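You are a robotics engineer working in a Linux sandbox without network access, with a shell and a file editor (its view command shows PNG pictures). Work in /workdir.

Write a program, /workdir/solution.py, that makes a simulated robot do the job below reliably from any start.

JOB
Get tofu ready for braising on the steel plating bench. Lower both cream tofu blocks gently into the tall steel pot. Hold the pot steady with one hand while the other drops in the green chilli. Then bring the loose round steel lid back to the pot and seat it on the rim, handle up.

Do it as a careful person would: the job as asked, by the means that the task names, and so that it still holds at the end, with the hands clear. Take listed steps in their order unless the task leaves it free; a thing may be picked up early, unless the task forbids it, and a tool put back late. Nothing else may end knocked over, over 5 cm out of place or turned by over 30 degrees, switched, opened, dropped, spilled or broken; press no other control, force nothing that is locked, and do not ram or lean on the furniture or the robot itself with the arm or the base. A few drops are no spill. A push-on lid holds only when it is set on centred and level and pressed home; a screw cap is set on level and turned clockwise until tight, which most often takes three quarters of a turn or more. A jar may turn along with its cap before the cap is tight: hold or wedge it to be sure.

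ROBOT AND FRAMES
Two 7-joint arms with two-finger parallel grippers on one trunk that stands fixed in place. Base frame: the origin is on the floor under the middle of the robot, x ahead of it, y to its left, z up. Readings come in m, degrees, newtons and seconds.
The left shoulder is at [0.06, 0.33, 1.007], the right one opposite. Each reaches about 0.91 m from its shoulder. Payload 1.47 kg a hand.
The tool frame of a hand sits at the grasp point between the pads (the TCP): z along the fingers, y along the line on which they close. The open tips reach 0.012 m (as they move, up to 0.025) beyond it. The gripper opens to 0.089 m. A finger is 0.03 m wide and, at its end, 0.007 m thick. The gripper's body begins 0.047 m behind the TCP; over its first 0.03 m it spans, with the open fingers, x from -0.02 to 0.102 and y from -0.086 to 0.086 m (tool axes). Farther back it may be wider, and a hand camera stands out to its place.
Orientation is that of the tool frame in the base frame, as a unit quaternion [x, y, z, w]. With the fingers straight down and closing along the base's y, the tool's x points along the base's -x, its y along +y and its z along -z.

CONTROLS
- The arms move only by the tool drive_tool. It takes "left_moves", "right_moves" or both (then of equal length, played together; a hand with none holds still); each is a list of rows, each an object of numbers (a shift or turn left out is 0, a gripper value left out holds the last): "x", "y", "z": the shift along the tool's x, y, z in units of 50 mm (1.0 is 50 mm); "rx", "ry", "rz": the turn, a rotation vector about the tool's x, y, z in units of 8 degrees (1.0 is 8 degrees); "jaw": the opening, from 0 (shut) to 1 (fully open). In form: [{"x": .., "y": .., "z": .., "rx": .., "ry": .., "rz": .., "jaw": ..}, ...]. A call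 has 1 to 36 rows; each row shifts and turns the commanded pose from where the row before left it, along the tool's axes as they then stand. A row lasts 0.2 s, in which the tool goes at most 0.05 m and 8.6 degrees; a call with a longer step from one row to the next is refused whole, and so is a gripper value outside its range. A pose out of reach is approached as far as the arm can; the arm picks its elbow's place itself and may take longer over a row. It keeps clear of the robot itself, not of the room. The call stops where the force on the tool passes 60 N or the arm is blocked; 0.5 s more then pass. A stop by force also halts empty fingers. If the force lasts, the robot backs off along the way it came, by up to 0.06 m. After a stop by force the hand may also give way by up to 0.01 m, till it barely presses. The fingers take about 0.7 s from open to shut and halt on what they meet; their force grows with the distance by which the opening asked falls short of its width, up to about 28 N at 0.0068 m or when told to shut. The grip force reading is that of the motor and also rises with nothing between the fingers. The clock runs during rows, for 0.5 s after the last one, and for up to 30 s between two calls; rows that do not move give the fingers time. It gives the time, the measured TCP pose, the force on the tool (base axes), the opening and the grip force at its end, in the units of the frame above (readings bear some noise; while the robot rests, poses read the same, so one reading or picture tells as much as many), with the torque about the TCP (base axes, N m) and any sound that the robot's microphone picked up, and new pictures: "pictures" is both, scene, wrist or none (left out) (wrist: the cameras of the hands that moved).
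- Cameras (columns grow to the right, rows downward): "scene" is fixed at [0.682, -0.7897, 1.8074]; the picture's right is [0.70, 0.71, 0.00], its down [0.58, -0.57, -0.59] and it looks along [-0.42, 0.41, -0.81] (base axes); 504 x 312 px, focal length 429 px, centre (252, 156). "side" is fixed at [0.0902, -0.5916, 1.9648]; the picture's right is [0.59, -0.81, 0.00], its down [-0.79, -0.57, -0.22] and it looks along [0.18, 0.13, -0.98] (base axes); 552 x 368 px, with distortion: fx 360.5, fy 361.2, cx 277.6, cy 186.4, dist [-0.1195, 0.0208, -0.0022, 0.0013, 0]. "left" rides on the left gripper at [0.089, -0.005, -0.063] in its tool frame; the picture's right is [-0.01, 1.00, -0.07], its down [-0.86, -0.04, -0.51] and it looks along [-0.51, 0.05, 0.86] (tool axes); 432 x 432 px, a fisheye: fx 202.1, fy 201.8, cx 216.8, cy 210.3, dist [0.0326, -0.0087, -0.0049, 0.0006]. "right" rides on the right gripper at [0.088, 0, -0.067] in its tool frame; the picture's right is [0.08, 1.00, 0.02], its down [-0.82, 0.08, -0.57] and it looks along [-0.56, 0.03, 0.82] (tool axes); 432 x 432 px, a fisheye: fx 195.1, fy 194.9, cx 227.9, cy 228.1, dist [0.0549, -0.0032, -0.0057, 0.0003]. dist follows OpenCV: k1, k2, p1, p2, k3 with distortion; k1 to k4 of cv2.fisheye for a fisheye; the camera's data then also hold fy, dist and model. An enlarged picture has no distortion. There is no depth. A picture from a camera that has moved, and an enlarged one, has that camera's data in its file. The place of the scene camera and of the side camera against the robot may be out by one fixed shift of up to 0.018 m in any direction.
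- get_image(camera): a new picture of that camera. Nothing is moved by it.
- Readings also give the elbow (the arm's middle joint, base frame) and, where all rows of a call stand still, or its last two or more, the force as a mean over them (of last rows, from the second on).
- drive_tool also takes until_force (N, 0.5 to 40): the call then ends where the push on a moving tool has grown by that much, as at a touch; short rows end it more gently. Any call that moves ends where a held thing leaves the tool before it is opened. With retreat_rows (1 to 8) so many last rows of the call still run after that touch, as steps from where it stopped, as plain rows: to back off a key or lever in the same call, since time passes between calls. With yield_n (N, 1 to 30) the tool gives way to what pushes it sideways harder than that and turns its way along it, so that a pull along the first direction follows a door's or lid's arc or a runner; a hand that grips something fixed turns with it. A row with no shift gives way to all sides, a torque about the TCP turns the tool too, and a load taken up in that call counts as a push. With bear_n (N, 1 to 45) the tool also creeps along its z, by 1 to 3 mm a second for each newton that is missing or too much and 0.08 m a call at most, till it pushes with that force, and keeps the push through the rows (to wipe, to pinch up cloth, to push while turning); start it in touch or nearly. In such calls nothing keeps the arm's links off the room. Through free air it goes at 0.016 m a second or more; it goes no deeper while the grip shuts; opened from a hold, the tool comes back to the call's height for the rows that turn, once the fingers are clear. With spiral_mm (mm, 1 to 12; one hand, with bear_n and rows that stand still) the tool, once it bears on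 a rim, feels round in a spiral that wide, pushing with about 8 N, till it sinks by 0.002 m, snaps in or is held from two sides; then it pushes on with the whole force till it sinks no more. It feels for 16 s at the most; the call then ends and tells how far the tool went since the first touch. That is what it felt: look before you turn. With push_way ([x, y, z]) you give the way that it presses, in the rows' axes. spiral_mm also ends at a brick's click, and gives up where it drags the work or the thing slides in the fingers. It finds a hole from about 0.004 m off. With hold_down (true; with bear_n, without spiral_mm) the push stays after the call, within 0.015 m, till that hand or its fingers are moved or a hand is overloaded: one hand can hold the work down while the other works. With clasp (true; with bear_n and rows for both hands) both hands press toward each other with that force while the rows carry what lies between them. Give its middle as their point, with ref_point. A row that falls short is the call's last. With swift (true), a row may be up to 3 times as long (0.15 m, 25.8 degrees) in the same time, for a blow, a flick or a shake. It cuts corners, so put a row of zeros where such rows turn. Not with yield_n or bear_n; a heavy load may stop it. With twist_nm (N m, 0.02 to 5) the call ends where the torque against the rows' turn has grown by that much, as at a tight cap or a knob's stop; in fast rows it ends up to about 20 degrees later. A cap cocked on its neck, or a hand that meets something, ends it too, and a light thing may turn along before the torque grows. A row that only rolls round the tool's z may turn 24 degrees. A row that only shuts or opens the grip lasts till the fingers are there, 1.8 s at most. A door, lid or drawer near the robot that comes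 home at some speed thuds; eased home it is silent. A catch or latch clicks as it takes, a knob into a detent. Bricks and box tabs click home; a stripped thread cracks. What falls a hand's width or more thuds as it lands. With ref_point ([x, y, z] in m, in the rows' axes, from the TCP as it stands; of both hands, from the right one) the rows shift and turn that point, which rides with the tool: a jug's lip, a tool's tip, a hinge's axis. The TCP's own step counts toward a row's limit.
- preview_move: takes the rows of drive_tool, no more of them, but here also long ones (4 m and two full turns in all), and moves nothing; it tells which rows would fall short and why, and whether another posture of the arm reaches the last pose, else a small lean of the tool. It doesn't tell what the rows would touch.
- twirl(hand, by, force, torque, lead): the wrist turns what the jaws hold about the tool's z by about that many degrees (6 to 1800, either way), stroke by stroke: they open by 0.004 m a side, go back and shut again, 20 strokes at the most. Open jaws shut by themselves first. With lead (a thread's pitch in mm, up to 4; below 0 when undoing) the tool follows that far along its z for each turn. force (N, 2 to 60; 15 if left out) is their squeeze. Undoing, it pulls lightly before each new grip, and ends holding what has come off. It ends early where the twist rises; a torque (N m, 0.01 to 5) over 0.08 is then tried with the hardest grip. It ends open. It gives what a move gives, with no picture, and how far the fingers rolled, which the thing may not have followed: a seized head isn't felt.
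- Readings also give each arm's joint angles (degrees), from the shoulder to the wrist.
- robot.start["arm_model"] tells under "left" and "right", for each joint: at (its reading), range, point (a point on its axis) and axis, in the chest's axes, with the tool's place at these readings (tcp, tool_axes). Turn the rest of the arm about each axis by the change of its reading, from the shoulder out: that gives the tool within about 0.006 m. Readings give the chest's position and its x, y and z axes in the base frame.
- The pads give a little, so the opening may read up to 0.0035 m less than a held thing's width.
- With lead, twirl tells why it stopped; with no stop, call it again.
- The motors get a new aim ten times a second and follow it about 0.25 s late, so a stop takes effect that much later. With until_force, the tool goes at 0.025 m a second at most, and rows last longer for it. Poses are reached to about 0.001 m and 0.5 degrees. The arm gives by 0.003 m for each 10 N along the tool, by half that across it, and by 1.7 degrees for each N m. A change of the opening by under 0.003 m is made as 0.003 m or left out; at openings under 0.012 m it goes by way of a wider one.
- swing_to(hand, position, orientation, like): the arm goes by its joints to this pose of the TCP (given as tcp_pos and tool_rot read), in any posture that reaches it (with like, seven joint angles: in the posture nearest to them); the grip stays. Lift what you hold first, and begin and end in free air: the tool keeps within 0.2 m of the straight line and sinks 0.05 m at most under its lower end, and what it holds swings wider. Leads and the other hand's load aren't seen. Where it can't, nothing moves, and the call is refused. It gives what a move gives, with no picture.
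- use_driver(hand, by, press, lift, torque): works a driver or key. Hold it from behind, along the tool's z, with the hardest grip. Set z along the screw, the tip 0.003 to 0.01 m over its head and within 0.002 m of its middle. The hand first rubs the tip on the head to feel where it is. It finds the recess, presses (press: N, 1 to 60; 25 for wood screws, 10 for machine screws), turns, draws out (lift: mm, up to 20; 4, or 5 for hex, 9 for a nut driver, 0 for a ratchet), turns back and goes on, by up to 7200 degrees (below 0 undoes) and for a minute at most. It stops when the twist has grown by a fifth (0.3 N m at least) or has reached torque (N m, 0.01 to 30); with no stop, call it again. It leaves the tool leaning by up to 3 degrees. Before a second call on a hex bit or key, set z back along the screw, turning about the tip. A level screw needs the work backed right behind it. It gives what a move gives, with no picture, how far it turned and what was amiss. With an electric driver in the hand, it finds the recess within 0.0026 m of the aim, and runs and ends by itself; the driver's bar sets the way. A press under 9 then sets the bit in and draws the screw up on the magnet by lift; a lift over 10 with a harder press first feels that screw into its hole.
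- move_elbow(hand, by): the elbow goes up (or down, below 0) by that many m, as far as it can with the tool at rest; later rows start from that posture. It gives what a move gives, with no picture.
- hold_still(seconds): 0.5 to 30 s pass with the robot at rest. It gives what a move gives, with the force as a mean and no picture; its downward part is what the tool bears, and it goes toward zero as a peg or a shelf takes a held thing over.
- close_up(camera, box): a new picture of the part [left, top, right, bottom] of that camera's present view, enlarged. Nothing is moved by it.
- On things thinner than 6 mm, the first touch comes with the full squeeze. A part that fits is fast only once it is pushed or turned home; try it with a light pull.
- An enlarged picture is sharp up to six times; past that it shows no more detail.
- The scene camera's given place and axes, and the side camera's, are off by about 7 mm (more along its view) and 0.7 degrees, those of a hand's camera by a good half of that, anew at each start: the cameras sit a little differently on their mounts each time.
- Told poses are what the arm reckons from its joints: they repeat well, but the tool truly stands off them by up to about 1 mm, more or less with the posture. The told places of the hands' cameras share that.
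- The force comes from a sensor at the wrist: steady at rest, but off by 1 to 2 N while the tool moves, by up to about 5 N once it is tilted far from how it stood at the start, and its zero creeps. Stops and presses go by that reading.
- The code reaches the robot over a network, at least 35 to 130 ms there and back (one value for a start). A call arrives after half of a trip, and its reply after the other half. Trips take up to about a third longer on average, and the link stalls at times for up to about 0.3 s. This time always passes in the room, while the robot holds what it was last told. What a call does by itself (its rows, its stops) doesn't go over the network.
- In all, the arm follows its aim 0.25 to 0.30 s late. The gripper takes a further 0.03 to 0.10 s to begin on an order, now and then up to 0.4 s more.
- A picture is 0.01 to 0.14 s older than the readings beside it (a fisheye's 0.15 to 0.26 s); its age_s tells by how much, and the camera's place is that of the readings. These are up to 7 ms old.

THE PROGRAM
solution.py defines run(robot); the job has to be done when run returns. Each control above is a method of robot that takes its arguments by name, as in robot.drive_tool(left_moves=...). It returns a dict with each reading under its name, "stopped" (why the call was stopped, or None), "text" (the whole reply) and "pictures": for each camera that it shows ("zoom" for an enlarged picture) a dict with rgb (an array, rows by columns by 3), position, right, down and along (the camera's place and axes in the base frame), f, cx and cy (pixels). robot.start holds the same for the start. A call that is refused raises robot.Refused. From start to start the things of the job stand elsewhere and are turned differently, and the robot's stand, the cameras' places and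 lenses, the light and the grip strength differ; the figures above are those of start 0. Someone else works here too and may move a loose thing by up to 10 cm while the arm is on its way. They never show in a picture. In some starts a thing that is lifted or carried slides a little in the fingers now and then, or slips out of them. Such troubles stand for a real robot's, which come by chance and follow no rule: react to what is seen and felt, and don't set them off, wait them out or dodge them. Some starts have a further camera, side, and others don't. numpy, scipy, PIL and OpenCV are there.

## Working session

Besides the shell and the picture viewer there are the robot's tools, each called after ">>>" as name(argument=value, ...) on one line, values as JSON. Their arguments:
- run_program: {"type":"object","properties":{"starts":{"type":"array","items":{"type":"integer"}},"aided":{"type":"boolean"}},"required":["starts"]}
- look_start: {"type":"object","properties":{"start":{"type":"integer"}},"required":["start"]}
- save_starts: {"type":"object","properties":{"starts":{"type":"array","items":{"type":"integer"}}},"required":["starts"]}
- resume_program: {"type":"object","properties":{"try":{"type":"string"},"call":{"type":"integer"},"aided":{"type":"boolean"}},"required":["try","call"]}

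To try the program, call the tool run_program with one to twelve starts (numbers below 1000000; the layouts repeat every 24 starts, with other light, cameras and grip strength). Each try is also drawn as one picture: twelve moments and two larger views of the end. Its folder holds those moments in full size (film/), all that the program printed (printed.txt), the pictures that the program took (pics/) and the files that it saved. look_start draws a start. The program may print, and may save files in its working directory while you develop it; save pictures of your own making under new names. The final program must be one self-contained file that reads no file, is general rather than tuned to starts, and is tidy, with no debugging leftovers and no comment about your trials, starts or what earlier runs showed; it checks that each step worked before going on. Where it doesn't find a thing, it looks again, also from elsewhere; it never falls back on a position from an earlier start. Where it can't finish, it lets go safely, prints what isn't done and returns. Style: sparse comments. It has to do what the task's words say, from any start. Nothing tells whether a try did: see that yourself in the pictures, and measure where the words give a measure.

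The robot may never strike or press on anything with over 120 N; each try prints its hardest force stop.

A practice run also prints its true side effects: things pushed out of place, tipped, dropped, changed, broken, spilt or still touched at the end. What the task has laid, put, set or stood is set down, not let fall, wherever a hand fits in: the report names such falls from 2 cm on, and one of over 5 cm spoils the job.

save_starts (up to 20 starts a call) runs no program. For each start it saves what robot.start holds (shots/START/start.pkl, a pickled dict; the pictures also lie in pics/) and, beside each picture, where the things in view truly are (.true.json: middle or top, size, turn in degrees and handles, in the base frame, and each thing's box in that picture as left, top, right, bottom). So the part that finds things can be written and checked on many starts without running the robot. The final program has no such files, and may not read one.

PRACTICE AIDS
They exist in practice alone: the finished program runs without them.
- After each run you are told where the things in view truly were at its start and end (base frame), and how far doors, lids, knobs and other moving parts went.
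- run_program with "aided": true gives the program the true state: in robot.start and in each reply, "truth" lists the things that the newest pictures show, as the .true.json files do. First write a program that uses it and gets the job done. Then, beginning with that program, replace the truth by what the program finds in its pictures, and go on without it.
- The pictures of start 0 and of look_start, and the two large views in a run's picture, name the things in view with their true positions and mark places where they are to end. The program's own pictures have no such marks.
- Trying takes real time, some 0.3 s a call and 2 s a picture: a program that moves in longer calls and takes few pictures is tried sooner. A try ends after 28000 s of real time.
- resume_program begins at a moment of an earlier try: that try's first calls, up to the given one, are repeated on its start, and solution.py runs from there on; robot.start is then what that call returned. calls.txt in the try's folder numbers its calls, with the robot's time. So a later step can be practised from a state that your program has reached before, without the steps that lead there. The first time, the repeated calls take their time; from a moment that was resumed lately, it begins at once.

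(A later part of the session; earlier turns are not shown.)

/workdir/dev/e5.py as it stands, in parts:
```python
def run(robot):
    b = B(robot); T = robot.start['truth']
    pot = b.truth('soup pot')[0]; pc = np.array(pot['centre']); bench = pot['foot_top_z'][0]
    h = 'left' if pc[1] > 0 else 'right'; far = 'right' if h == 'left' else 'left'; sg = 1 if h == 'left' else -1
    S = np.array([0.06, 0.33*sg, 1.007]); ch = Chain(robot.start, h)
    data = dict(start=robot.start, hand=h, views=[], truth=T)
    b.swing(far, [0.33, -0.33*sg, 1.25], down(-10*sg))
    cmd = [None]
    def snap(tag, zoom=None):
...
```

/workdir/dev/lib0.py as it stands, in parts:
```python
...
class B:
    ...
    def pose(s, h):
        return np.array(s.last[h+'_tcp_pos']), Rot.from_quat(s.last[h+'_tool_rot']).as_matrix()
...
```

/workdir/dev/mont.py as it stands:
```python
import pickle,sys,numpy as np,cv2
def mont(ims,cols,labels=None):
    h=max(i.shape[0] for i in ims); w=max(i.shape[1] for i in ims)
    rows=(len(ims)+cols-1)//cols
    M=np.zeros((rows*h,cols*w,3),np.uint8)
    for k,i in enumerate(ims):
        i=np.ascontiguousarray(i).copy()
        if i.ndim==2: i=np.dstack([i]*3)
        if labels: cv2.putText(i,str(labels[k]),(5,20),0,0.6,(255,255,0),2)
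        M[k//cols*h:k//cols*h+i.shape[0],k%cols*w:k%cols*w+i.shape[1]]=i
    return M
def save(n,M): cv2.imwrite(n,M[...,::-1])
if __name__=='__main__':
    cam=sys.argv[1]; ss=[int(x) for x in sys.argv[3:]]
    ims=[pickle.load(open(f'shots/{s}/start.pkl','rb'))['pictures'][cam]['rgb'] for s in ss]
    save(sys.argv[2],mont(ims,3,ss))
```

>>> run_program(starts=[120,121,131], aided=true)

```text
start 120: the program ran to its end; ended at 63 s after 44 calls; force stops 0; side effects: none; picture: runs/009_start120/film.png
truly, at the start (base frame, m): tofu block middle [0.524, -0.366, 0.834]; soup pot middle [0.385, -0.459, 0.909], turned 83.0 degrees; tofu block middle [0.623, -0.277, 0.834]; chilli middle [0.562, -0.183, 0.829], turned -128.0 degrees; pot lid middle [0.065, -0.669, 0.839], turned -112.0 degrees
truly, at the end (base frame, m): tofu block middle [0.524, -0.366, 0.834]; soup pot middle [0.385, -0.459, 0.909], turned 83.0 degrees; tofu block middle [0.623, -0.277, 0.834]; chilli middle [0.562, -0.183, 0.829], turned -128.0 degrees; pot lid middle [0.065, -0.669, 0.839], turned -112.0 degrees; steamed bun middle [0.153, -0.889, 0.838]; takeaway tray middle [0.299, -0.758, 0.843], turned -143.0 degrees; takeaway tray middle [0.299, -0.758, 0.837], turned -143.0 degrees; bun tray middle [0.151, -0.94, 0.829], turned 131.0 degrees; steamed bun middle [0.126, -0.962, 0.838]; steamed bun middle [0.202, -0.945, 0.838]; dinner plate middle [0.109, -0.654, 0.664], turned 120.0 degrees; dinner plate middle [0.109, -0.654, 0.653], turned 126.0 degrees; dinner plate middle [0.108, -0.654, 0.642], turned -60.0 degrees; dinner plate middle [0.109, -0.654, 0.632], turned 85.0 degrees; dinner plate middle [0.109, -0.655, 0.621], turned -114.0 degrees
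truly, parts that move: induction plate heat dial turns from 210 (shut) to 0 (open) degrees: 210 at the start, 210 to 210 on the way, 210 at the end
swing [ -0. -28.   0.  95.   0. 113.  10.] 0.0 [0.0, -27.8, 0.0, 94.6, -0.1, 113.2, 10.1] 3.5
swing [-22. -30.   0. 117.   0.  69.  -0.] 0.0 [-20.8, -30.2, -0.7, 116.7, -0.4, 68.7, 0.3] 6.9
swing [-21. -19.   0.  99.   5.  99. -68.] 0.0 [-18.9, -19.3, -1.4, 98.8, 4.3, 98.5, -67.8] 10.2
swing [ -29.  -12.   -0.   97.   18.  120. -141.] 0.0 [-25.7, -11.7, -2.6, 96.8, 18.0, 119.5, -140.9] 13.7
swing [-22. -19.  -0.  99.  -5.  99.  68.] 0.0 [-24.4, -19.2, 1.4, 98.6, -4.1, 98.7, 67.9] 19.8
swing [-15. -12.   0.  97. -18. 120. 141.] 0.0 [-16.4, -11.6, 1.4, 96.6, -18.1, 119.6, 141.2] 23.2
swing [-13. -13.  -0. 120.  19.  64. -66.] 0.0 [-11.0, -12.7, -2.0, 119.6, 18.7, 63.7, -65.3] 29.2
swing [  4. -13.   0. 120. -19.  64.  66.] 0.0 [2.7, -12.8, 1.4, 119.6, -18.6, 63.7, 65.6] 33.9
swing [ -2.   6.  -0.  99.  18.  65. -63.] 0.0 [3.9, 6.4, -5.9, 98.8, 19.3, 65.1, -64.0] 38.5
swing [ 12.   6.   0.  99. -18.  65.  63.] 0.0 [18.6, 6.3, -6.6, 98.9, -17.6, 64.7, 63.1] 43.0
swing [  9.  -2.  -0. 108.  19.  64. -65.] 0.0 [13.1, -2.1, -4.3, 108.6, 18.6, 63.5, -64.5] 47.5
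swing [ 24.  -2.   0. 108. -19.  64.  65.] 0.0 [17.4, -1.9, 6.4, 108.4, -18.5, 63.6, 64.2] 52.2
swing [-102.  -38.   -0.  139.   19.   70.  -68.] 0.0 [-98.1, -37.9, -3.1, 139.1, 16.7, 69.8, -66.2] 56.7
swing [-76. -38.   0. 139. -19.  70.  68.] 0.0 [-75.5, -38.0, -0.5, 139.2, -19.3, 70.6, 68.6] 61.5

start 121: the program ran to its end; ended at 64 s after 44 calls; force stops 0; side effects: none; picture: runs/009_start121/film.png
truly, at the start (base frame, m): tofu block middle [0.534, -0.345, 0.827]; soup pot middle [0.403, -0.518, 0.902], turned 144.0 degrees; tofu block middle [0.629, -0.252, 0.827]; chilli middle [0.536, -0.165, 0.822], turned -124.0 degrees; pot lid middle [0.159, -0.637, 0.832], turned 115.0 degrees
truly, at the end (base frame, m): tofu block middle [0.534, -0.345, 0.827]; soup pot middle [0.403, -0.518, 0.902], turned 144.0 degrees; tofu block middle [0.629, -0.252, 0.827]; chilli middle [0.536, -0.165, 0.822], turned -124.0 degrees; pot lid middle [0.159, -0.637, 0.832], turned 115.0 degrees; takeaway tray middle [0.322, -0.74, 0.836], turned -136.0 degrees; takeaway tray middle [0.322, -0.74, 0.83], turned -136.0 degrees; steamed bun middle [0.191, -0.888, 0.832]; steamed bun middle [0.242, -0.941, 0.832]; bun tray middle [0.191, -0.939, 0.822], turned 134.0 degrees; steamed bun middle [0.168, -0.962, 0.832]; dinner plate middle [0.149, -0.689, 0.658], turned 93.0 degrees; dinner plate middle [0.148, -0.689, 0.647], turned 99.0 degrees; fried spring roll middle [0.443, -0.849, 0.827], turned 144.0 degrees; dinner plate middle [0.148, -0.689, 0.636], turned -87.0 degrees; fried spring roll middle [0.425, -0.876, 0.827], turned 147.0 degrees
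truly, parts that move: induction plate heat dial turns from 210 (shut) to 0 (open) degrees: 210 at the start, 210 to 210 on the way, 210 at the end
swing [ -0. -28.   0.  95.   0. 113.  10.] 0.0 [0.8, -27.9, -0.3, 94.7, -0.5, 113.1, 10.5] 3.5
swing [-29. -23.  -0. 113.   0.  65.  -0.] 0.0 [-27.6, -23.2, -0.9, 112.8, -0.3, 65.3, 0.1] 7.0
swing [-28. -12.  -0.  93.   5.  97. -69.] 0.0 [-25.4, -12.1, -2.0, 93.4, 4.2, 96.8, -68.0] 10.6
swing [ -35.   -4.   -0.   90.   18.  119. -141.] 0.0 [-29.8, -4.2, -4.9, 90.1, 18.1, 118.2, -140.7] 14.1
swing [-30. -12.   0.  93.  -5.  97.  69.] 0.0 [-33.2, -11.9, 3.0, 93.2, -4.0, 96.8, 67.9] 20.3
swing [-22.  -4.   0.  90. -18. 119. 141.] 0.0 [-30.1, -4.2, 7.3, 90.0, -18.1, 118.3, 140.6] 23.8
swing [-10. -11.  -0. 119.  19.  63. -66.] 0.0 [-8.9, -11.3, -1.2, 119.5, 19.0, 62.1, -65.9] 29.9
swing [  7. -11.   0. 119. -19.  62.  66.] 0.0 [5.2, -11.1, 1.3, 119.2, -19.1, 62.4, 65.8] 34.7
swing [  1.   8.  -0.  98.  19.  64. -64.] 0.0 [4.2, 8.4, -3.5, 97.2, 19.1, 64.7, -63.8] 39.3
swing [ 15.   8.   0.  98. -19.  64.  64.] 0.0 [14.9, 8.2, -0.2, 97.6, -18.4, 64.2, 63.5] 44.0
swing [ 11.  -5.  -0. 113.  19.  62. -65.] 0.0 [10.8, -5.3, 0.5, 113.1, 19.0, 62.8, -65.2] 48.5
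swing [ 27.  -5.   0. 113. -19.  62.  65.] 0.0 [19.3, -5.6, 7.5, 113.5, -18.5, 62.2, 64.9] 53.3
swing [-86. -41.  -0. 142.  19.  71. -69.] 0.0 [-82.3, -41.3, -2.7, 142.1, 16.9, 70.6, -66.9] 57.9
swing [-58. -41.   0. 142. -19.  71.  69.] 0.0 [-58.2, -41.4, -0.1, 142.1, -18.9, 71.2, 68.6] 62.8

start 131: the program ran to its end; ended at 54 s after 37 calls; force stops 0; side effects: none; picture: runs/009_start131/film.png
truly, at the start (base frame, m): tofu block middle [0.403, 0.486, 0.832]; soup pot middle [0.568, 0.412, 0.907], turned 22.0 degrees; tofu block middle [0.32, 0.586, 0.832]; chilli middle [0.216, 0.6, 0.827], turned -34.0 degrees; pot lid middle [0.72, -0.048, 0.837], turned -79.0 degrees
truly, at the end (base frame, m): tofu block middle [0.403, 0.486, 0.832]; soup pot middle [0.568, 0.412, 0.907], turned 22.0 degrees; tofu block middle [0.32, 0.586, 0.832]; chilli middle [0.216, 0.6, 0.827], turned -34.0 degrees; pot lid middle [0.72, -0.048, 0.837], turned -79.0 degrees; tongs middle [0.366, 0.648, 0.832], turned -39.0 degrees; side plate middle [0.08, 0.746, 0.852], turned -155.0 degrees; side plate middle [0.081, 0.746, 0.841], turned -13.0 degrees; side plate middle [0.081, 0.747, 0.83], turned -160.0 degrees; sizzle board middle [0.179, 0.94, 0.925], turned -112.0 degrees; sizzle board middle [0.178, 0.94, 0.901], turned -113.0 degrees; induction plate heat dial middle [0.533, 0.594, 0.854], turned to 210.0 degrees (shut 210.0, open 0.0); sizzle board middle [0.179, 0.939, 0.877], turned -113.0 degrees; sizzle board middle [0.179, 0.939, 0.853], turned -113.0 degrees; sizzle board middle [0.178, 0.94, 0.829], turned -113.0 degrees; side plate middle [0.29, 0.577, 0.64], turned 166.0 degrees
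truly, parts that move: induction plate heat dial turns from 210 (shut) to 0 (open) degrees: 210 at the start, 210 to 210 on the way, 210 at the end
swing [ -0. -28.   0.  95.   0. 113.  10.] 0.0 [0.4, -28.0, -0.3, 94.7, 0.0, 113.1, 9.9] 3.4
swing [-9.  1.  0. 88. -0. 66.  0.] 0.0 [-16.4, 1.4, 7.5, 87.5, -0.5, 66.4, 0.4] 7.1
swing [-10.  16.  -0.  59.  -5. 103.  68.] 0.0 [-11.5, 15.8, 2.6, 59.2, -5.8, 103.3, 68.9] 10.4
swing [ -4.  27.   0.  48. -21. 128. 136.] 0.0 [-1.9, 26.9, -3.1, 48.2, -20.1, 128.2, 135.0] 13.7
swing [ -9.  16.   0.  59.   5. 103. -68.] 0.0 [-10.6, 15.3, 2.5, 60.0, 4.4, 102.6, -68.0] 19.7
swing [ -15.   27.   -0.   48.   21.  128. -136.] 0.0 [-15.4, 27.0, 1.4, 48.0, 20.7, 128.5, -135.2] 23.0
swing [-13. -30.   0. 134. -19.  67.  67.] 0.0 [-13.9, -30.3, 0.5, 134.6, -18.7, 66.8, 67.2] 28.9
swing [-36. -30.  -0. 134.  19.  67. -67.] 0.0 [-33.6, -30.1, -1.7, 134.3, 18.0, 66.9, -66.2] 33.8
swing [-33. -33.   0. 136. -19.  68.  68.] 0.0 [-33.3, -32.6, 0.3, 136.1, -18.7, 67.6, 67.4] 38.5
swing [-56. -33.  -0. 136.  19.  68. -68.] 0.0 [-55.5, -32.6, -0.7, 136.1, 18.5, 67.9, -67.3] 43.1
swing [-45. -44.   0. 143. -19.  73.  69.] 0.0 [-45.7, -43.8, 0.2, 142.7, -18.5, 73.0, 68.7] 47.8
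swing [-74. -44.  -0. 143.  19.  73. -69.] 0.0 [-71.1, -43.7, -2.6, 142.7, 17.0, 72.4, -66.9] 52.5
unreachable lid3_0
unreachable lid3_1
```

```bash
cd /workdir; for R in $(ls -d runs/* | tail -3); do echo $R; grep -v ^swing $R/printed.txt | cut -c1-200; done; cat > dev/showd.py <<'E'
import sys,pickle,cv2
sys.path.insert(0,'dev')
from mont import mont,save
d=pickle.load(open(sys.argv[1]+'/data.pkl','rb'))
V=[v for v in d['views'] if any(k in v['tag'] for k in sys.argv[2:])]
save('v/a.png',mont([v['pic']['rgb'] for v in V],4,[v['tag'] for v in V]))
for v in V[-1:]: print({k:x for k,x in v['pic'].items() if k!='rgb'})
E
python3 dev/showd.py $(ls -d runs/* | tail -2 | head -1) survey zoom lid3_1 tofu1_1 tofu0_1
```

```text
runs/009_start120
runs/009_start121
runs/009_start131
unreachable lid3_0
unreachable lid3_1
{'position': array([ 0.1325, -0.6849,  1.1407]), 'right': array([-0.8402,  0.5423,  0.0101]), 'down': array([0.5245, 0.8077, 0.2692]), 'along': array([ 0.1378,  0.2314, -0.9631]), 'f': 178.8, 'cx': 218.7, 'cy': 220.0, 'fy': 178.6, 'dist': array([ 0.0727, -0.0015, -0.0068,  0.0012]), 'model': 'fisheye', 'age_s': 0.17}
```

View /workdir/v/a.png

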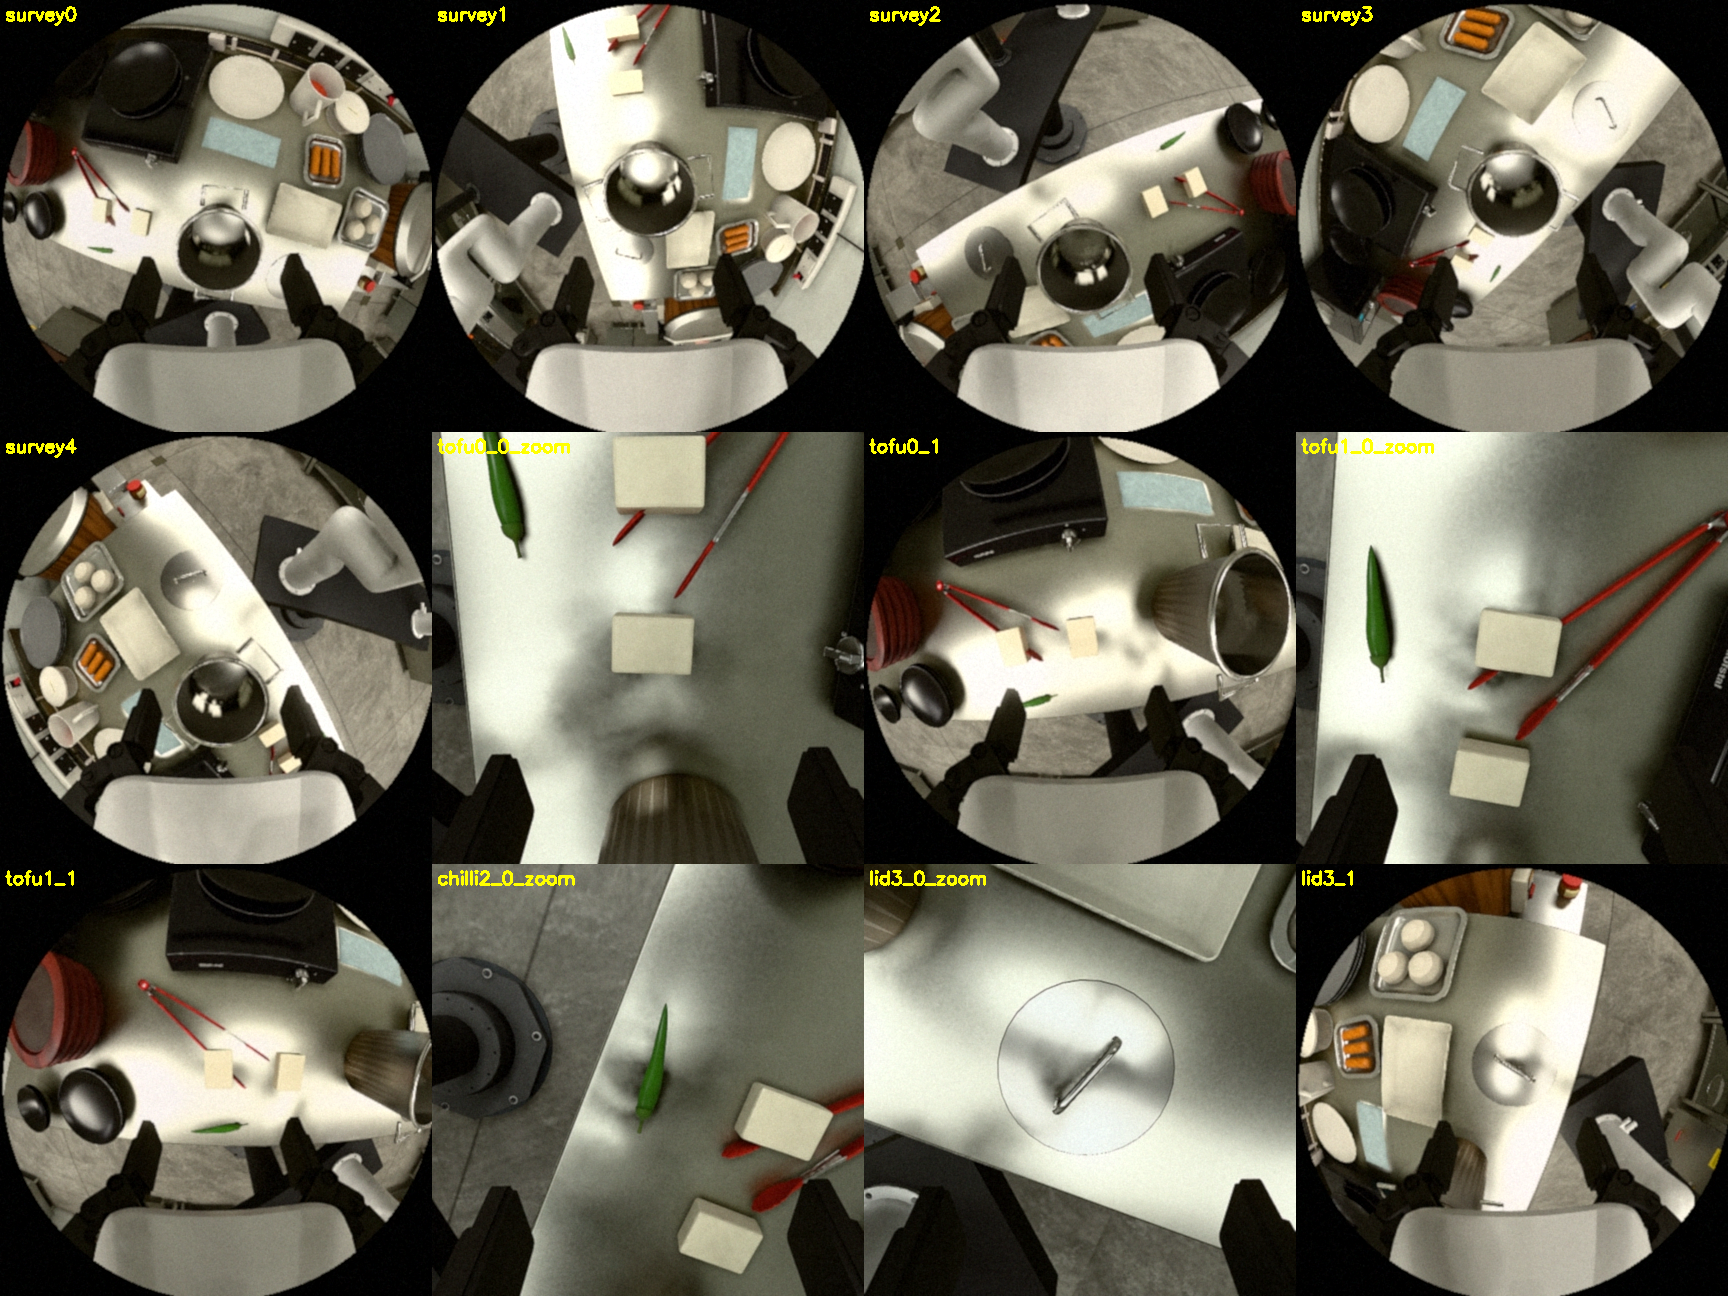

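```bash
cd /workdir
sed -i 's/^def run(robot):/import sys\ndef run(robot):\n    sys.stdout = open("log.txt","w")/' dev/e5.py; cat dev/lib0.py dev/kin0.py dev/e5.py > solution.py
```

```text
(no output)
```

>>> run_program(starts=[122,123,124,125,126,127,128,129,130,132,133], aided=true)

```text
start 122: the program ran to its end; ended at 62 s after 44 calls; force stops 0; side effects: none; picture: runs/010_start122/film.png
truly, at the start (base frame, m): tofu block middle [0.541, -0.309, 0.84]; soup pot middle [0.427, -0.439, 0.915], turned -35.0 degrees; tofu block middle [0.634, -0.218, 0.84]; chilli middle [0.583, -0.355, 0.835], turned -139.0 degrees; pot lid middle [0.077, -0.688, 0.846], turned -39.0 degrees
truly, at the end (base frame, m): tofu block middle [0.541, -0.309, 0.84]; soup pot middle [0.427, -0.439, 0.915], turned -35.0 degrees; tofu block middle [0.634, -0.218, 0.84]; chilli middle [0.583, -0.355, 0.835], turned -139.0 degrees; pot lid middle [0.077, -0.688, 0.846], turned -39.0 degrees; steamed bun middle [0.2, -0.853, 0.845]; takeaway tray middle [0.337, -0.736, 0.849], turned -135.0 degrees; steamed bun middle [0.178, -0.927, 0.845]; bun tray middle [0.201, -0.904, 0.835], turned 135.0 degrees; takeaway tray middle [0.337, -0.736, 0.843], turned -135.0 degrees; steamed bun middle [0.252, -0.906, 0.845]; fried spring roll middle [0.418, -0.88, 0.84], turned 138.0 degrees
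truly, parts that move: induction plate heat dial turns from 210 (shut) to 0 (open) degrees: 210 at the start, 210 to 210 on the way, 210 at the end

start 123: the program ran to its end; ended at 65 s after 44 calls; force stops 0; side effects: none; picture: runs/010_start123/film.png
truly, at the start (base frame, m): tofu block middle [0.557, -0.275, 0.833]; soup pot middle [0.424, -0.371, 0.908], turned 125.0 degrees; tofu block middle [0.644, -0.175, 0.833]; chilli middle [0.56, -0.065, 0.828], turned 129.0 degrees; pot lid middle [0.262, -0.527, 0.838], turned 159.0 degrees
truly, at the end (base frame, m): tofu block middle [0.557, -0.275, 0.833]; soup pot middle [0.424, -0.371, 0.908], turned 125.0 degrees; tofu block middle [0.644, -0.175, 0.833]; chilli middle [0.56, -0.065, 0.828], turned 129.0 degrees; pot lid middle [0.262, -0.527, 0.838], turned 159.0 degrees; takeaway tray middle [0.377, -0.694, 0.842], turned -125.0 degrees; takeaway tray middle [0.377, -0.694, 0.836], turned -125.0 degrees; steamed bun middle [0.258, -0.844, 0.838]; dinner plate middle [0.224, -0.637, 0.642], turned -65.0 degrees; steamed bun middle [0.314, -0.893, 0.838]; bun tray middle [0.263, -0.895, 0.828], turned 139.0 degrees; fried spring roll middle [0.521, -0.804, 0.833], turned 136.0 degrees; dinner plate middle [0.225, -0.637, 0.631], turned 80.0 degrees
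truly, parts that move: induction plate heat dial turns from 210 (shut) to 0 (open) degrees: 210 at the start, 210 to 210 on the way, 210 at the end

start 124: the program ran to its end; ended at 61 s after 44 calls; force stops 0; side effects: none; picture: runs/010_start124/film.png
truly, at the start (base frame, m): tofu block middle [0.57, -0.334, 0.831]; soup pot middle [0.435, -0.393, 0.906], turned -39.0 degrees; tofu block middle [0.657, -0.238, 0.832]; chilli middle [0.671, -0.092, 0.826], turned -168.0 degrees; pot lid middle [0.208, -0.606, 0.836], turned -66.0 degrees
truly, at the end (base frame, m): tofu block middle [0.57, -0.334, 0.831]; soup pot middle [0.435, -0.393, 0.906], turned -39.0 degrees; tofu block middle [0.657, -0.238, 0.832]; chilli middle [0.671, -0.092, 0.826], turned -168.0 degrees; pot lid middle [0.208, -0.606, 0.836], turned -66.0 degrees; takeaway tray middle [0.391, -0.772, 0.84], turned -132.0 degrees; takeaway tray middle [0.391, -0.772, 0.834], turned -132.0 degrees; steamed bun middle [0.261, -0.897, 0.836]; dinner plate middle [0.265, -0.636, 0.662], turned 142.0 degrees; dinner plate middle [0.265, -0.636, 0.651], turned 147.0 degrees; dinner plate middle [0.264, -0.636, 0.64], turned -39.0 degrees; steamed bun middle [0.316, -0.947, 0.836]; bun tray middle [0.265, -0.948, 0.826], turned 138.0 degrees; dinner plate middle [0.265, -0.636, 0.629], turned 106.0 degrees; steamed bun middle [0.243, -0.973, 0.836]; dinner plate middle [0.265, -0.636, 0.618], turned -92.0 degrees
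truly, parts that move: induction plate heat dial turns from 210 (shut) to 0 (open) degrees: 210 at the start, 210 to 210 on the way, 210 at the end

start 125: the program ran to its end; ended at 62 s after 44 calls; force stops 0; side effects: none; picture: runs/010_start125/film.png
truly, at the start (base frame, m): tofu block middle [0.546, -0.352, 0.826]; soup pot middle [0.402, -0.486, 0.901], turned -34.0 degrees; tofu block middle [0.642, -0.262, 0.826]; chilli middle [0.44, -0.276, 0.821], turned 25.0 degrees; pot lid middle [0.114, -0.615, 0.831], turned 137.0 degrees
truly, at the end (base frame, m): tofu block middle [0.546, -0.352, 0.826]; soup pot middle [0.402, -0.486, 0.901], turned -34.0 degrees; tofu block middle [0.642, -0.262, 0.826]; chilli middle [0.44, -0.276, 0.821], turned 25.0 degrees; pot lid middle [0.114, -0.615, 0.831], turned 137.0 degrees; takeaway tray middle [0.328, -0.772, 0.835], turned -137.0 degrees; takeaway tray middle [0.328, -0.772, 0.829], turned -137.0 degrees; steamed bun middle [0.187, -0.885, 0.83]; dinner plate middle [0.133, -0.663, 0.657], turned 119.0 degrees; bun tray middle [0.187, -0.936, 0.821], turned 133.0 degrees; dinner plate middle [0.133, -0.663, 0.646], turned 124.0 degrees; steamed bun middle [0.238, -0.939, 0.83]; steamed bun middle [0.162, -0.959, 0.83]; dinner plate middle [0.133, -0.663, 0.635], turned -62.0 degrees; dinner plate middle [0.133, -0.663, 0.624], turned 83.0 degrees; dinner plate middle [0.133, -0.663, 0.613], turned -115.0 degrees
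truly, parts that move: induction plate heat dial turns from 210 (shut) to 0 (open) degrees: 210 at the start, 210 to 210 on the way, 210 at the end

start 126: the program ran to its end; ended at 62 s after 44 calls; force stops 0; side effects: none; picture: runs/010_start126/film.png
truly, at the start (base frame, m): tofu block middle [0.576, -0.309, 0.83]; soup pot middle [0.415, -0.459, 0.905], turned 151.0 degrees; tofu block middle [0.667, -0.217, 0.83]; chilli middle [0.747, -0.196, 0.825], turned -11.0 degrees; pot lid middle [0.114, -0.646, 0.835], turned -147.0 degrees
truly, at the end (base frame, m): tofu block middle [0.576, -0.309, 0.83]; soup pot middle [0.415, -0.459, 0.905], turned 151.0 degrees; tofu block middle [0.667, -0.217, 0.83]; chilli middle [0.747, -0.196, 0.825], turned -11.0 degrees; pot lid middle [0.114, -0.646, 0.835], turned -147.0 degrees; steamed bun middle [0.24, -0.857, 0.835]; takeaway tray middle [0.375, -0.737, 0.839], turned -135.0 degrees; takeaway tray middle [0.375, -0.737, 0.833], turned -135.0 degrees; bun tray middle [0.241, -0.907, 0.825], turned 135.0 degrees; steamed bun middle [0.218, -0.931, 0.835]; steamed bun middle [0.292, -0.909, 0.835]
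truly, parts that move: induction plate heat dial turns from 210 (shut) to 0 (open) degrees: 210 at the start, 210 to 210 on the way, 210 at the end; microwave time dial turns from 0 (shut) to 330 (open) degrees: 0 at the start, 0 to 0 on the way, 0 at the end

start 127: the program ran to its end; ended at 66 s after 44 calls; force stops 0; side effects: none; picture: runs/010_start127/film.png
truly, at the start (base frame, m): tofu block middle [0.542, -0.369, 0.842]; soup pot middle [0.334, -0.494, 0.917], turned 123.0 degrees; tofu block middle [0.641, -0.286, 0.842]; chilli middle [0.598, -0.373, 0.837], turned 133.0 degrees; pot lid middle [0.09, -0.712, 0.847], turned -46.0 degrees
truly, at the end (base frame, m): tofu block middle [0.542, -0.369, 0.842]; soup pot middle [0.334, -0.494, 0.917], turned 123.0 degrees; tofu block middle [0.641, -0.286, 0.842]; chilli middle [0.598, -0.373, 0.837], turned 133.0 degrees; pot lid middle [0.09, -0.712, 0.847], turned -46.0 degrees; steamed bun middle [0.157, -0.883, 0.846]; takeaway tray middle [0.302, -0.777, 0.851], turned -140.0 degrees; takeaway tray middle [0.302, -0.777, 0.845], turned -140.0 degrees; bun tray middle [0.153, -0.934, 0.837], turned 130.0 degrees; steamed bun middle [0.128, -0.955, 0.846]; steamed bun middle [0.204, -0.94, 0.846]; fried spring roll middle [0.372, -0.928, 0.841], turned 133.0 degrees; dinner plate middle [0.193, -0.658, 0.661], turned 77.0 degrees; fried spring roll middle [0.397, -0.906, 0.841], turned 130.0 degrees; fried roll tray middle [0.397, -0.906, 0.837], turned 130.0 degrees; dinner plate middle [0.193, -0.658, 0.65], turned -109.0 degrees
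truly, parts that move: induction plate heat dial turns from 210 (shut) to 0 (open) degrees: 210 at the start, 210 to 210 on the way, 210 at the end

start 128: the program ran to its end; ended at 61 s after 44 calls; force stops 0; side effects: none; picture: runs/010_start128/film.png
truly, at the start (base frame, m): tofu block middle [0.547, -0.304, 0.835]; soup pot middle [0.452, -0.454, 0.91], turned 123.0 degrees; tofu block middle [0.632, -0.207, 0.836]; chilli middle [0.573, -0.16, 0.83], turned 24.0 degrees; pot lid middle [0.146, -0.641, 0.84], turned -106.0 degrees
truly, at the end (base frame, m): tofu block middle [0.547, -0.304, 0.835]; soup pot middle [0.392, -0.393, 0.91], turned 123.0 degrees; tofu block middle [0.632, -0.207, 0.836]; chilli middle [0.573, -0.16, 0.83], turned 24.0 degrees; pot lid middle [0.146, -0.641, 0.84], turned -106.0 degrees; takeaway tray middle [0.357, -0.707, 0.844], turned -117.0 degrees; takeaway tray middle [0.357, -0.707, 0.838], turned -117.0 degrees; steamed bun middle [0.247, -0.872, 0.84]; bun tray middle [0.252, -0.923, 0.83], turned 139.0 degrees; steamed bun middle [0.23, -0.947, 0.84]; steamed bun middle [0.303, -0.921, 0.84]; dinner plate middle [0.218, -0.666, 0.633], turned 115.0 degrees; dinner plate middle [0.218, -0.666, 0.622], turned -84.0 degrees
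truly, parts that move: induction plate heat dial turns from 210 (shut) to 0 (open) degrees: 210 at the start, 210 to 210 on the way, 210 at the end

start 129: the program ran to its end; ended at 62 s after 44 calls; force stops 0; side effects: none; picture: runs/010_start129/film.png
truly, at the start (base frame, m): tofu block middle [0.519, -0.336, 0.827]; soup pot middle [0.409, -0.483, 0.902], turned 29.0 degrees; tofu block middle [0.611, -0.24, 0.827]; chilli middle [0.524, -0.222, 0.822], turned -56.0 degrees; pot lid middle [0.102, -0.614, 0.832], turned 131.0 degrees
truly, at the end (base frame, m): tofu block middle [0.519, -0.336, 0.827]; soup pot middle [0.409, -0.483, 0.902], turned 29.0 degrees; tofu block middle [0.611, -0.24, 0.827]; chilli middle [0.524, -0.222, 0.822], turned -56.0 degrees; pot lid middle [0.102, -0.614, 0.832], turned 131.0 degrees; takeaway tray middle [0.307, -0.758, 0.836], turned -136.0 degrees; takeaway tray middle [0.307, -0.758, 0.83], turned -136.0 degrees; steamed bun middle [0.168, -0.874, 0.832]; bun tray middle [0.168, -0.925, 0.822], turned 134.0 degrees; steamed bun middle [0.219, -0.927, 0.832]; steamed bun middle [0.144, -0.947, 0.832]; dinner plate middle [0.147, -0.657, 0.636], turned 0.0 degrees; dinner plate middle [0.147, -0.656, 0.625], turned 145.0 degrees
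truly, parts that move: induction plate heat dial turns from 210 (shut) to 0 (open) degrees: 210 at the start, 210 to 210 on the way, 210 at the end

start 130: the program ran to its end; ended at 62 s after 44 calls; force stops 0; side effects: none; picture: runs/010_start130/film.png
truly, at the start (base frame, m): tofu block middle [0.533, -0.396, 0.828]; soup pot middle [0.418, -0.537, 0.903], turned 128.0 degrees; tofu block middle [0.633, -0.311, 0.828]; chilli middle [0.514, -0.474, 0.823], turned -63.0 degrees; pot lid middle [0.157, -0.61, 0.833], turned -172.0 degrees
truly, at the end (base frame, m): tofu block middle [0.533, -0.396, 0.828]; soup pot middle [0.418, -0.537, 0.903], turned 128.0 degrees; tofu block middle [0.633, -0.311, 0.828]; chilli middle [0.514, -0.474, 0.823], turned -63.0 degrees; pot lid middle [0.157, -0.61, 0.833], turned -172.0 degrees; takeaway tray middle [0.28, -0.78, 0.837], turned -133.0 degrees; takeaway tray middle [0.28, -0.78, 0.831], turned -133.0 degrees; steamed bun middle [0.141, -0.905, 0.832]; dinner plate middle [0.125, -0.665, 0.658], turned 160.0 degrees; dinner plate middle [0.125, -0.665, 0.647], turned 165.0 degrees; steamed bun middle [0.188, -0.963, 0.832]; dinner plate middle [0.125, -0.665, 0.636], turned -21.0 degrees; bun tray middle [0.137, -0.956, 0.823], turned 129.0 degrees; dinner plate middle [0.125, -0.665, 0.626], turned 124.0 degrees; steamed bun middle [0.112, -0.977, 0.832]; dinner plate middle [0.125, -0.666, 0.615], turned -74.0 degrees
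truly, parts that move: induction plate heat dial turns from 210 (shut) to 0 (open) degrees: 210 at the start, 210 to 210 on the way, 210 at the end

start 132: the program ran to its end; ended at 61 s after 44 calls; force stops 0; side effects: none; picture: runs/010_start132/film.png
truly, at the start (base frame, m): tofu block middle [0.508, -0.411, 0.844]; soup pot middle [0.401, -0.507, 0.919], turned -47.0 degrees; tofu block middle [0.612, -0.323, 0.845]; chilli middle [0.673, -0.225, 0.839], turned -160.0 degrees; pot lid middle [0.1, -0.675, 0.849], turned -179.0 degrees
truly, at the end (base frame, m): tofu block middle [0.508, -0.411, 0.844]; soup pot middle [0.401, -0.507, 0.919], turned -47.0 degrees; tofu block middle [0.612, -0.323, 0.845]; chilli middle [0.673, -0.225, 0.839], turned -160.0 degrees; pot lid middle [0.1, -0.675, 0.849], turned -179.0 degrees; takeaway tray middle [0.275, -0.823, 0.853], turned -139.0 degrees; takeaway tray middle [0.275, -0.823, 0.847], turned -139.0 degrees; steamed bun middle [0.131, -0.932, 0.849]; bun tray middle [0.129, -0.983, 0.839], turned 131.0 degrees; steamed bun middle [0.179, -0.988, 0.849]; steamed bun middle [0.104, -1.004, 0.849]; dinner plate middle [0.199, -0.648, 0.675], turned 158.0 degrees; dinner plate middle [0.199, -0.648, 0.664], turned 164.0 degrees; dinner plate middle [0.199, -0.649, 0.653], turned -23.0 degrees; dinner plate middle [0.199, -0.648, 0.642], turned 122.0 degrees; fried spring roll middle [0.372, -0.951, 0.844], turned 131.0 degrees
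truly, parts that move: induction plate heat dial turns from 210 (shut) to 0 (open) degrees: 210 at the start, 210 to 210 on the way, 210 at the end; microwave time dial turns from 0 (shut) to 330 (open) degrees: 0 at the start, 0 to 0 on the way, 0 at the end

start 133: the program ran to its end; ended at 64 s after 44 calls; force stops 0; side effects: none; picture: runs/010_start133/film.png
truly, at the start (base frame, m): tofu block middle [0.549, -0.29, 0.831]; soup pot middle [0.422, -0.47, 0.906], turned -57.0 degrees; tofu block middle [0.632, -0.193, 0.832]; chilli middle [0.596, -0.1, 0.826], turned 159.0 degrees; pot lid middle [0.188, -0.627, 0.836], turned -142.0 degrees
truly, at the end (base frame, m): tofu block middle [0.549, -0.29, 0.831]; soup pot middle [0.422, -0.47, 0.906], turned -57.0 degrees; tofu block middle [0.632, -0.193, 0.832]; chilli middle [0.596, -0.1, 0.826], turned 159.0 degrees; pot lid middle [0.188, -0.627, 0.836], turned -142.0 degrees; takeaway tray middle [0.372, -0.711, 0.84], turned -127.0 degrees; takeaway tray middle [0.372, -0.711, 0.834], turned -127.0 degrees; steamed bun middle [0.255, -0.862, 0.835]; bun tray middle [0.261, -0.912, 0.826], turned 139.0 degrees; steamed bun middle [0.312, -0.91, 0.835]; steamed bun middle [0.239, -0.937, 0.835]; dinner plate middle [0.177, -0.65, 0.662], turned 131.0 degrees; dinner plate middle [0.176, -0.65, 0.651], turned 137.0 degrees; dinner plate middle [0.176, -0.65, 0.64], turned -49.0 degrees; dinner plate middle [0.176, -0.65, 0.629], turned 96.0 degrees; fried spring roll middle [0.475, -0.869, 0.83], turned 142.0 degrees
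truly, parts that move: induction plate heat dial turns from 210 (shut) to 0 (open) degrees: 210 at the start, 210 to 210 on the way, 210 at the end
```

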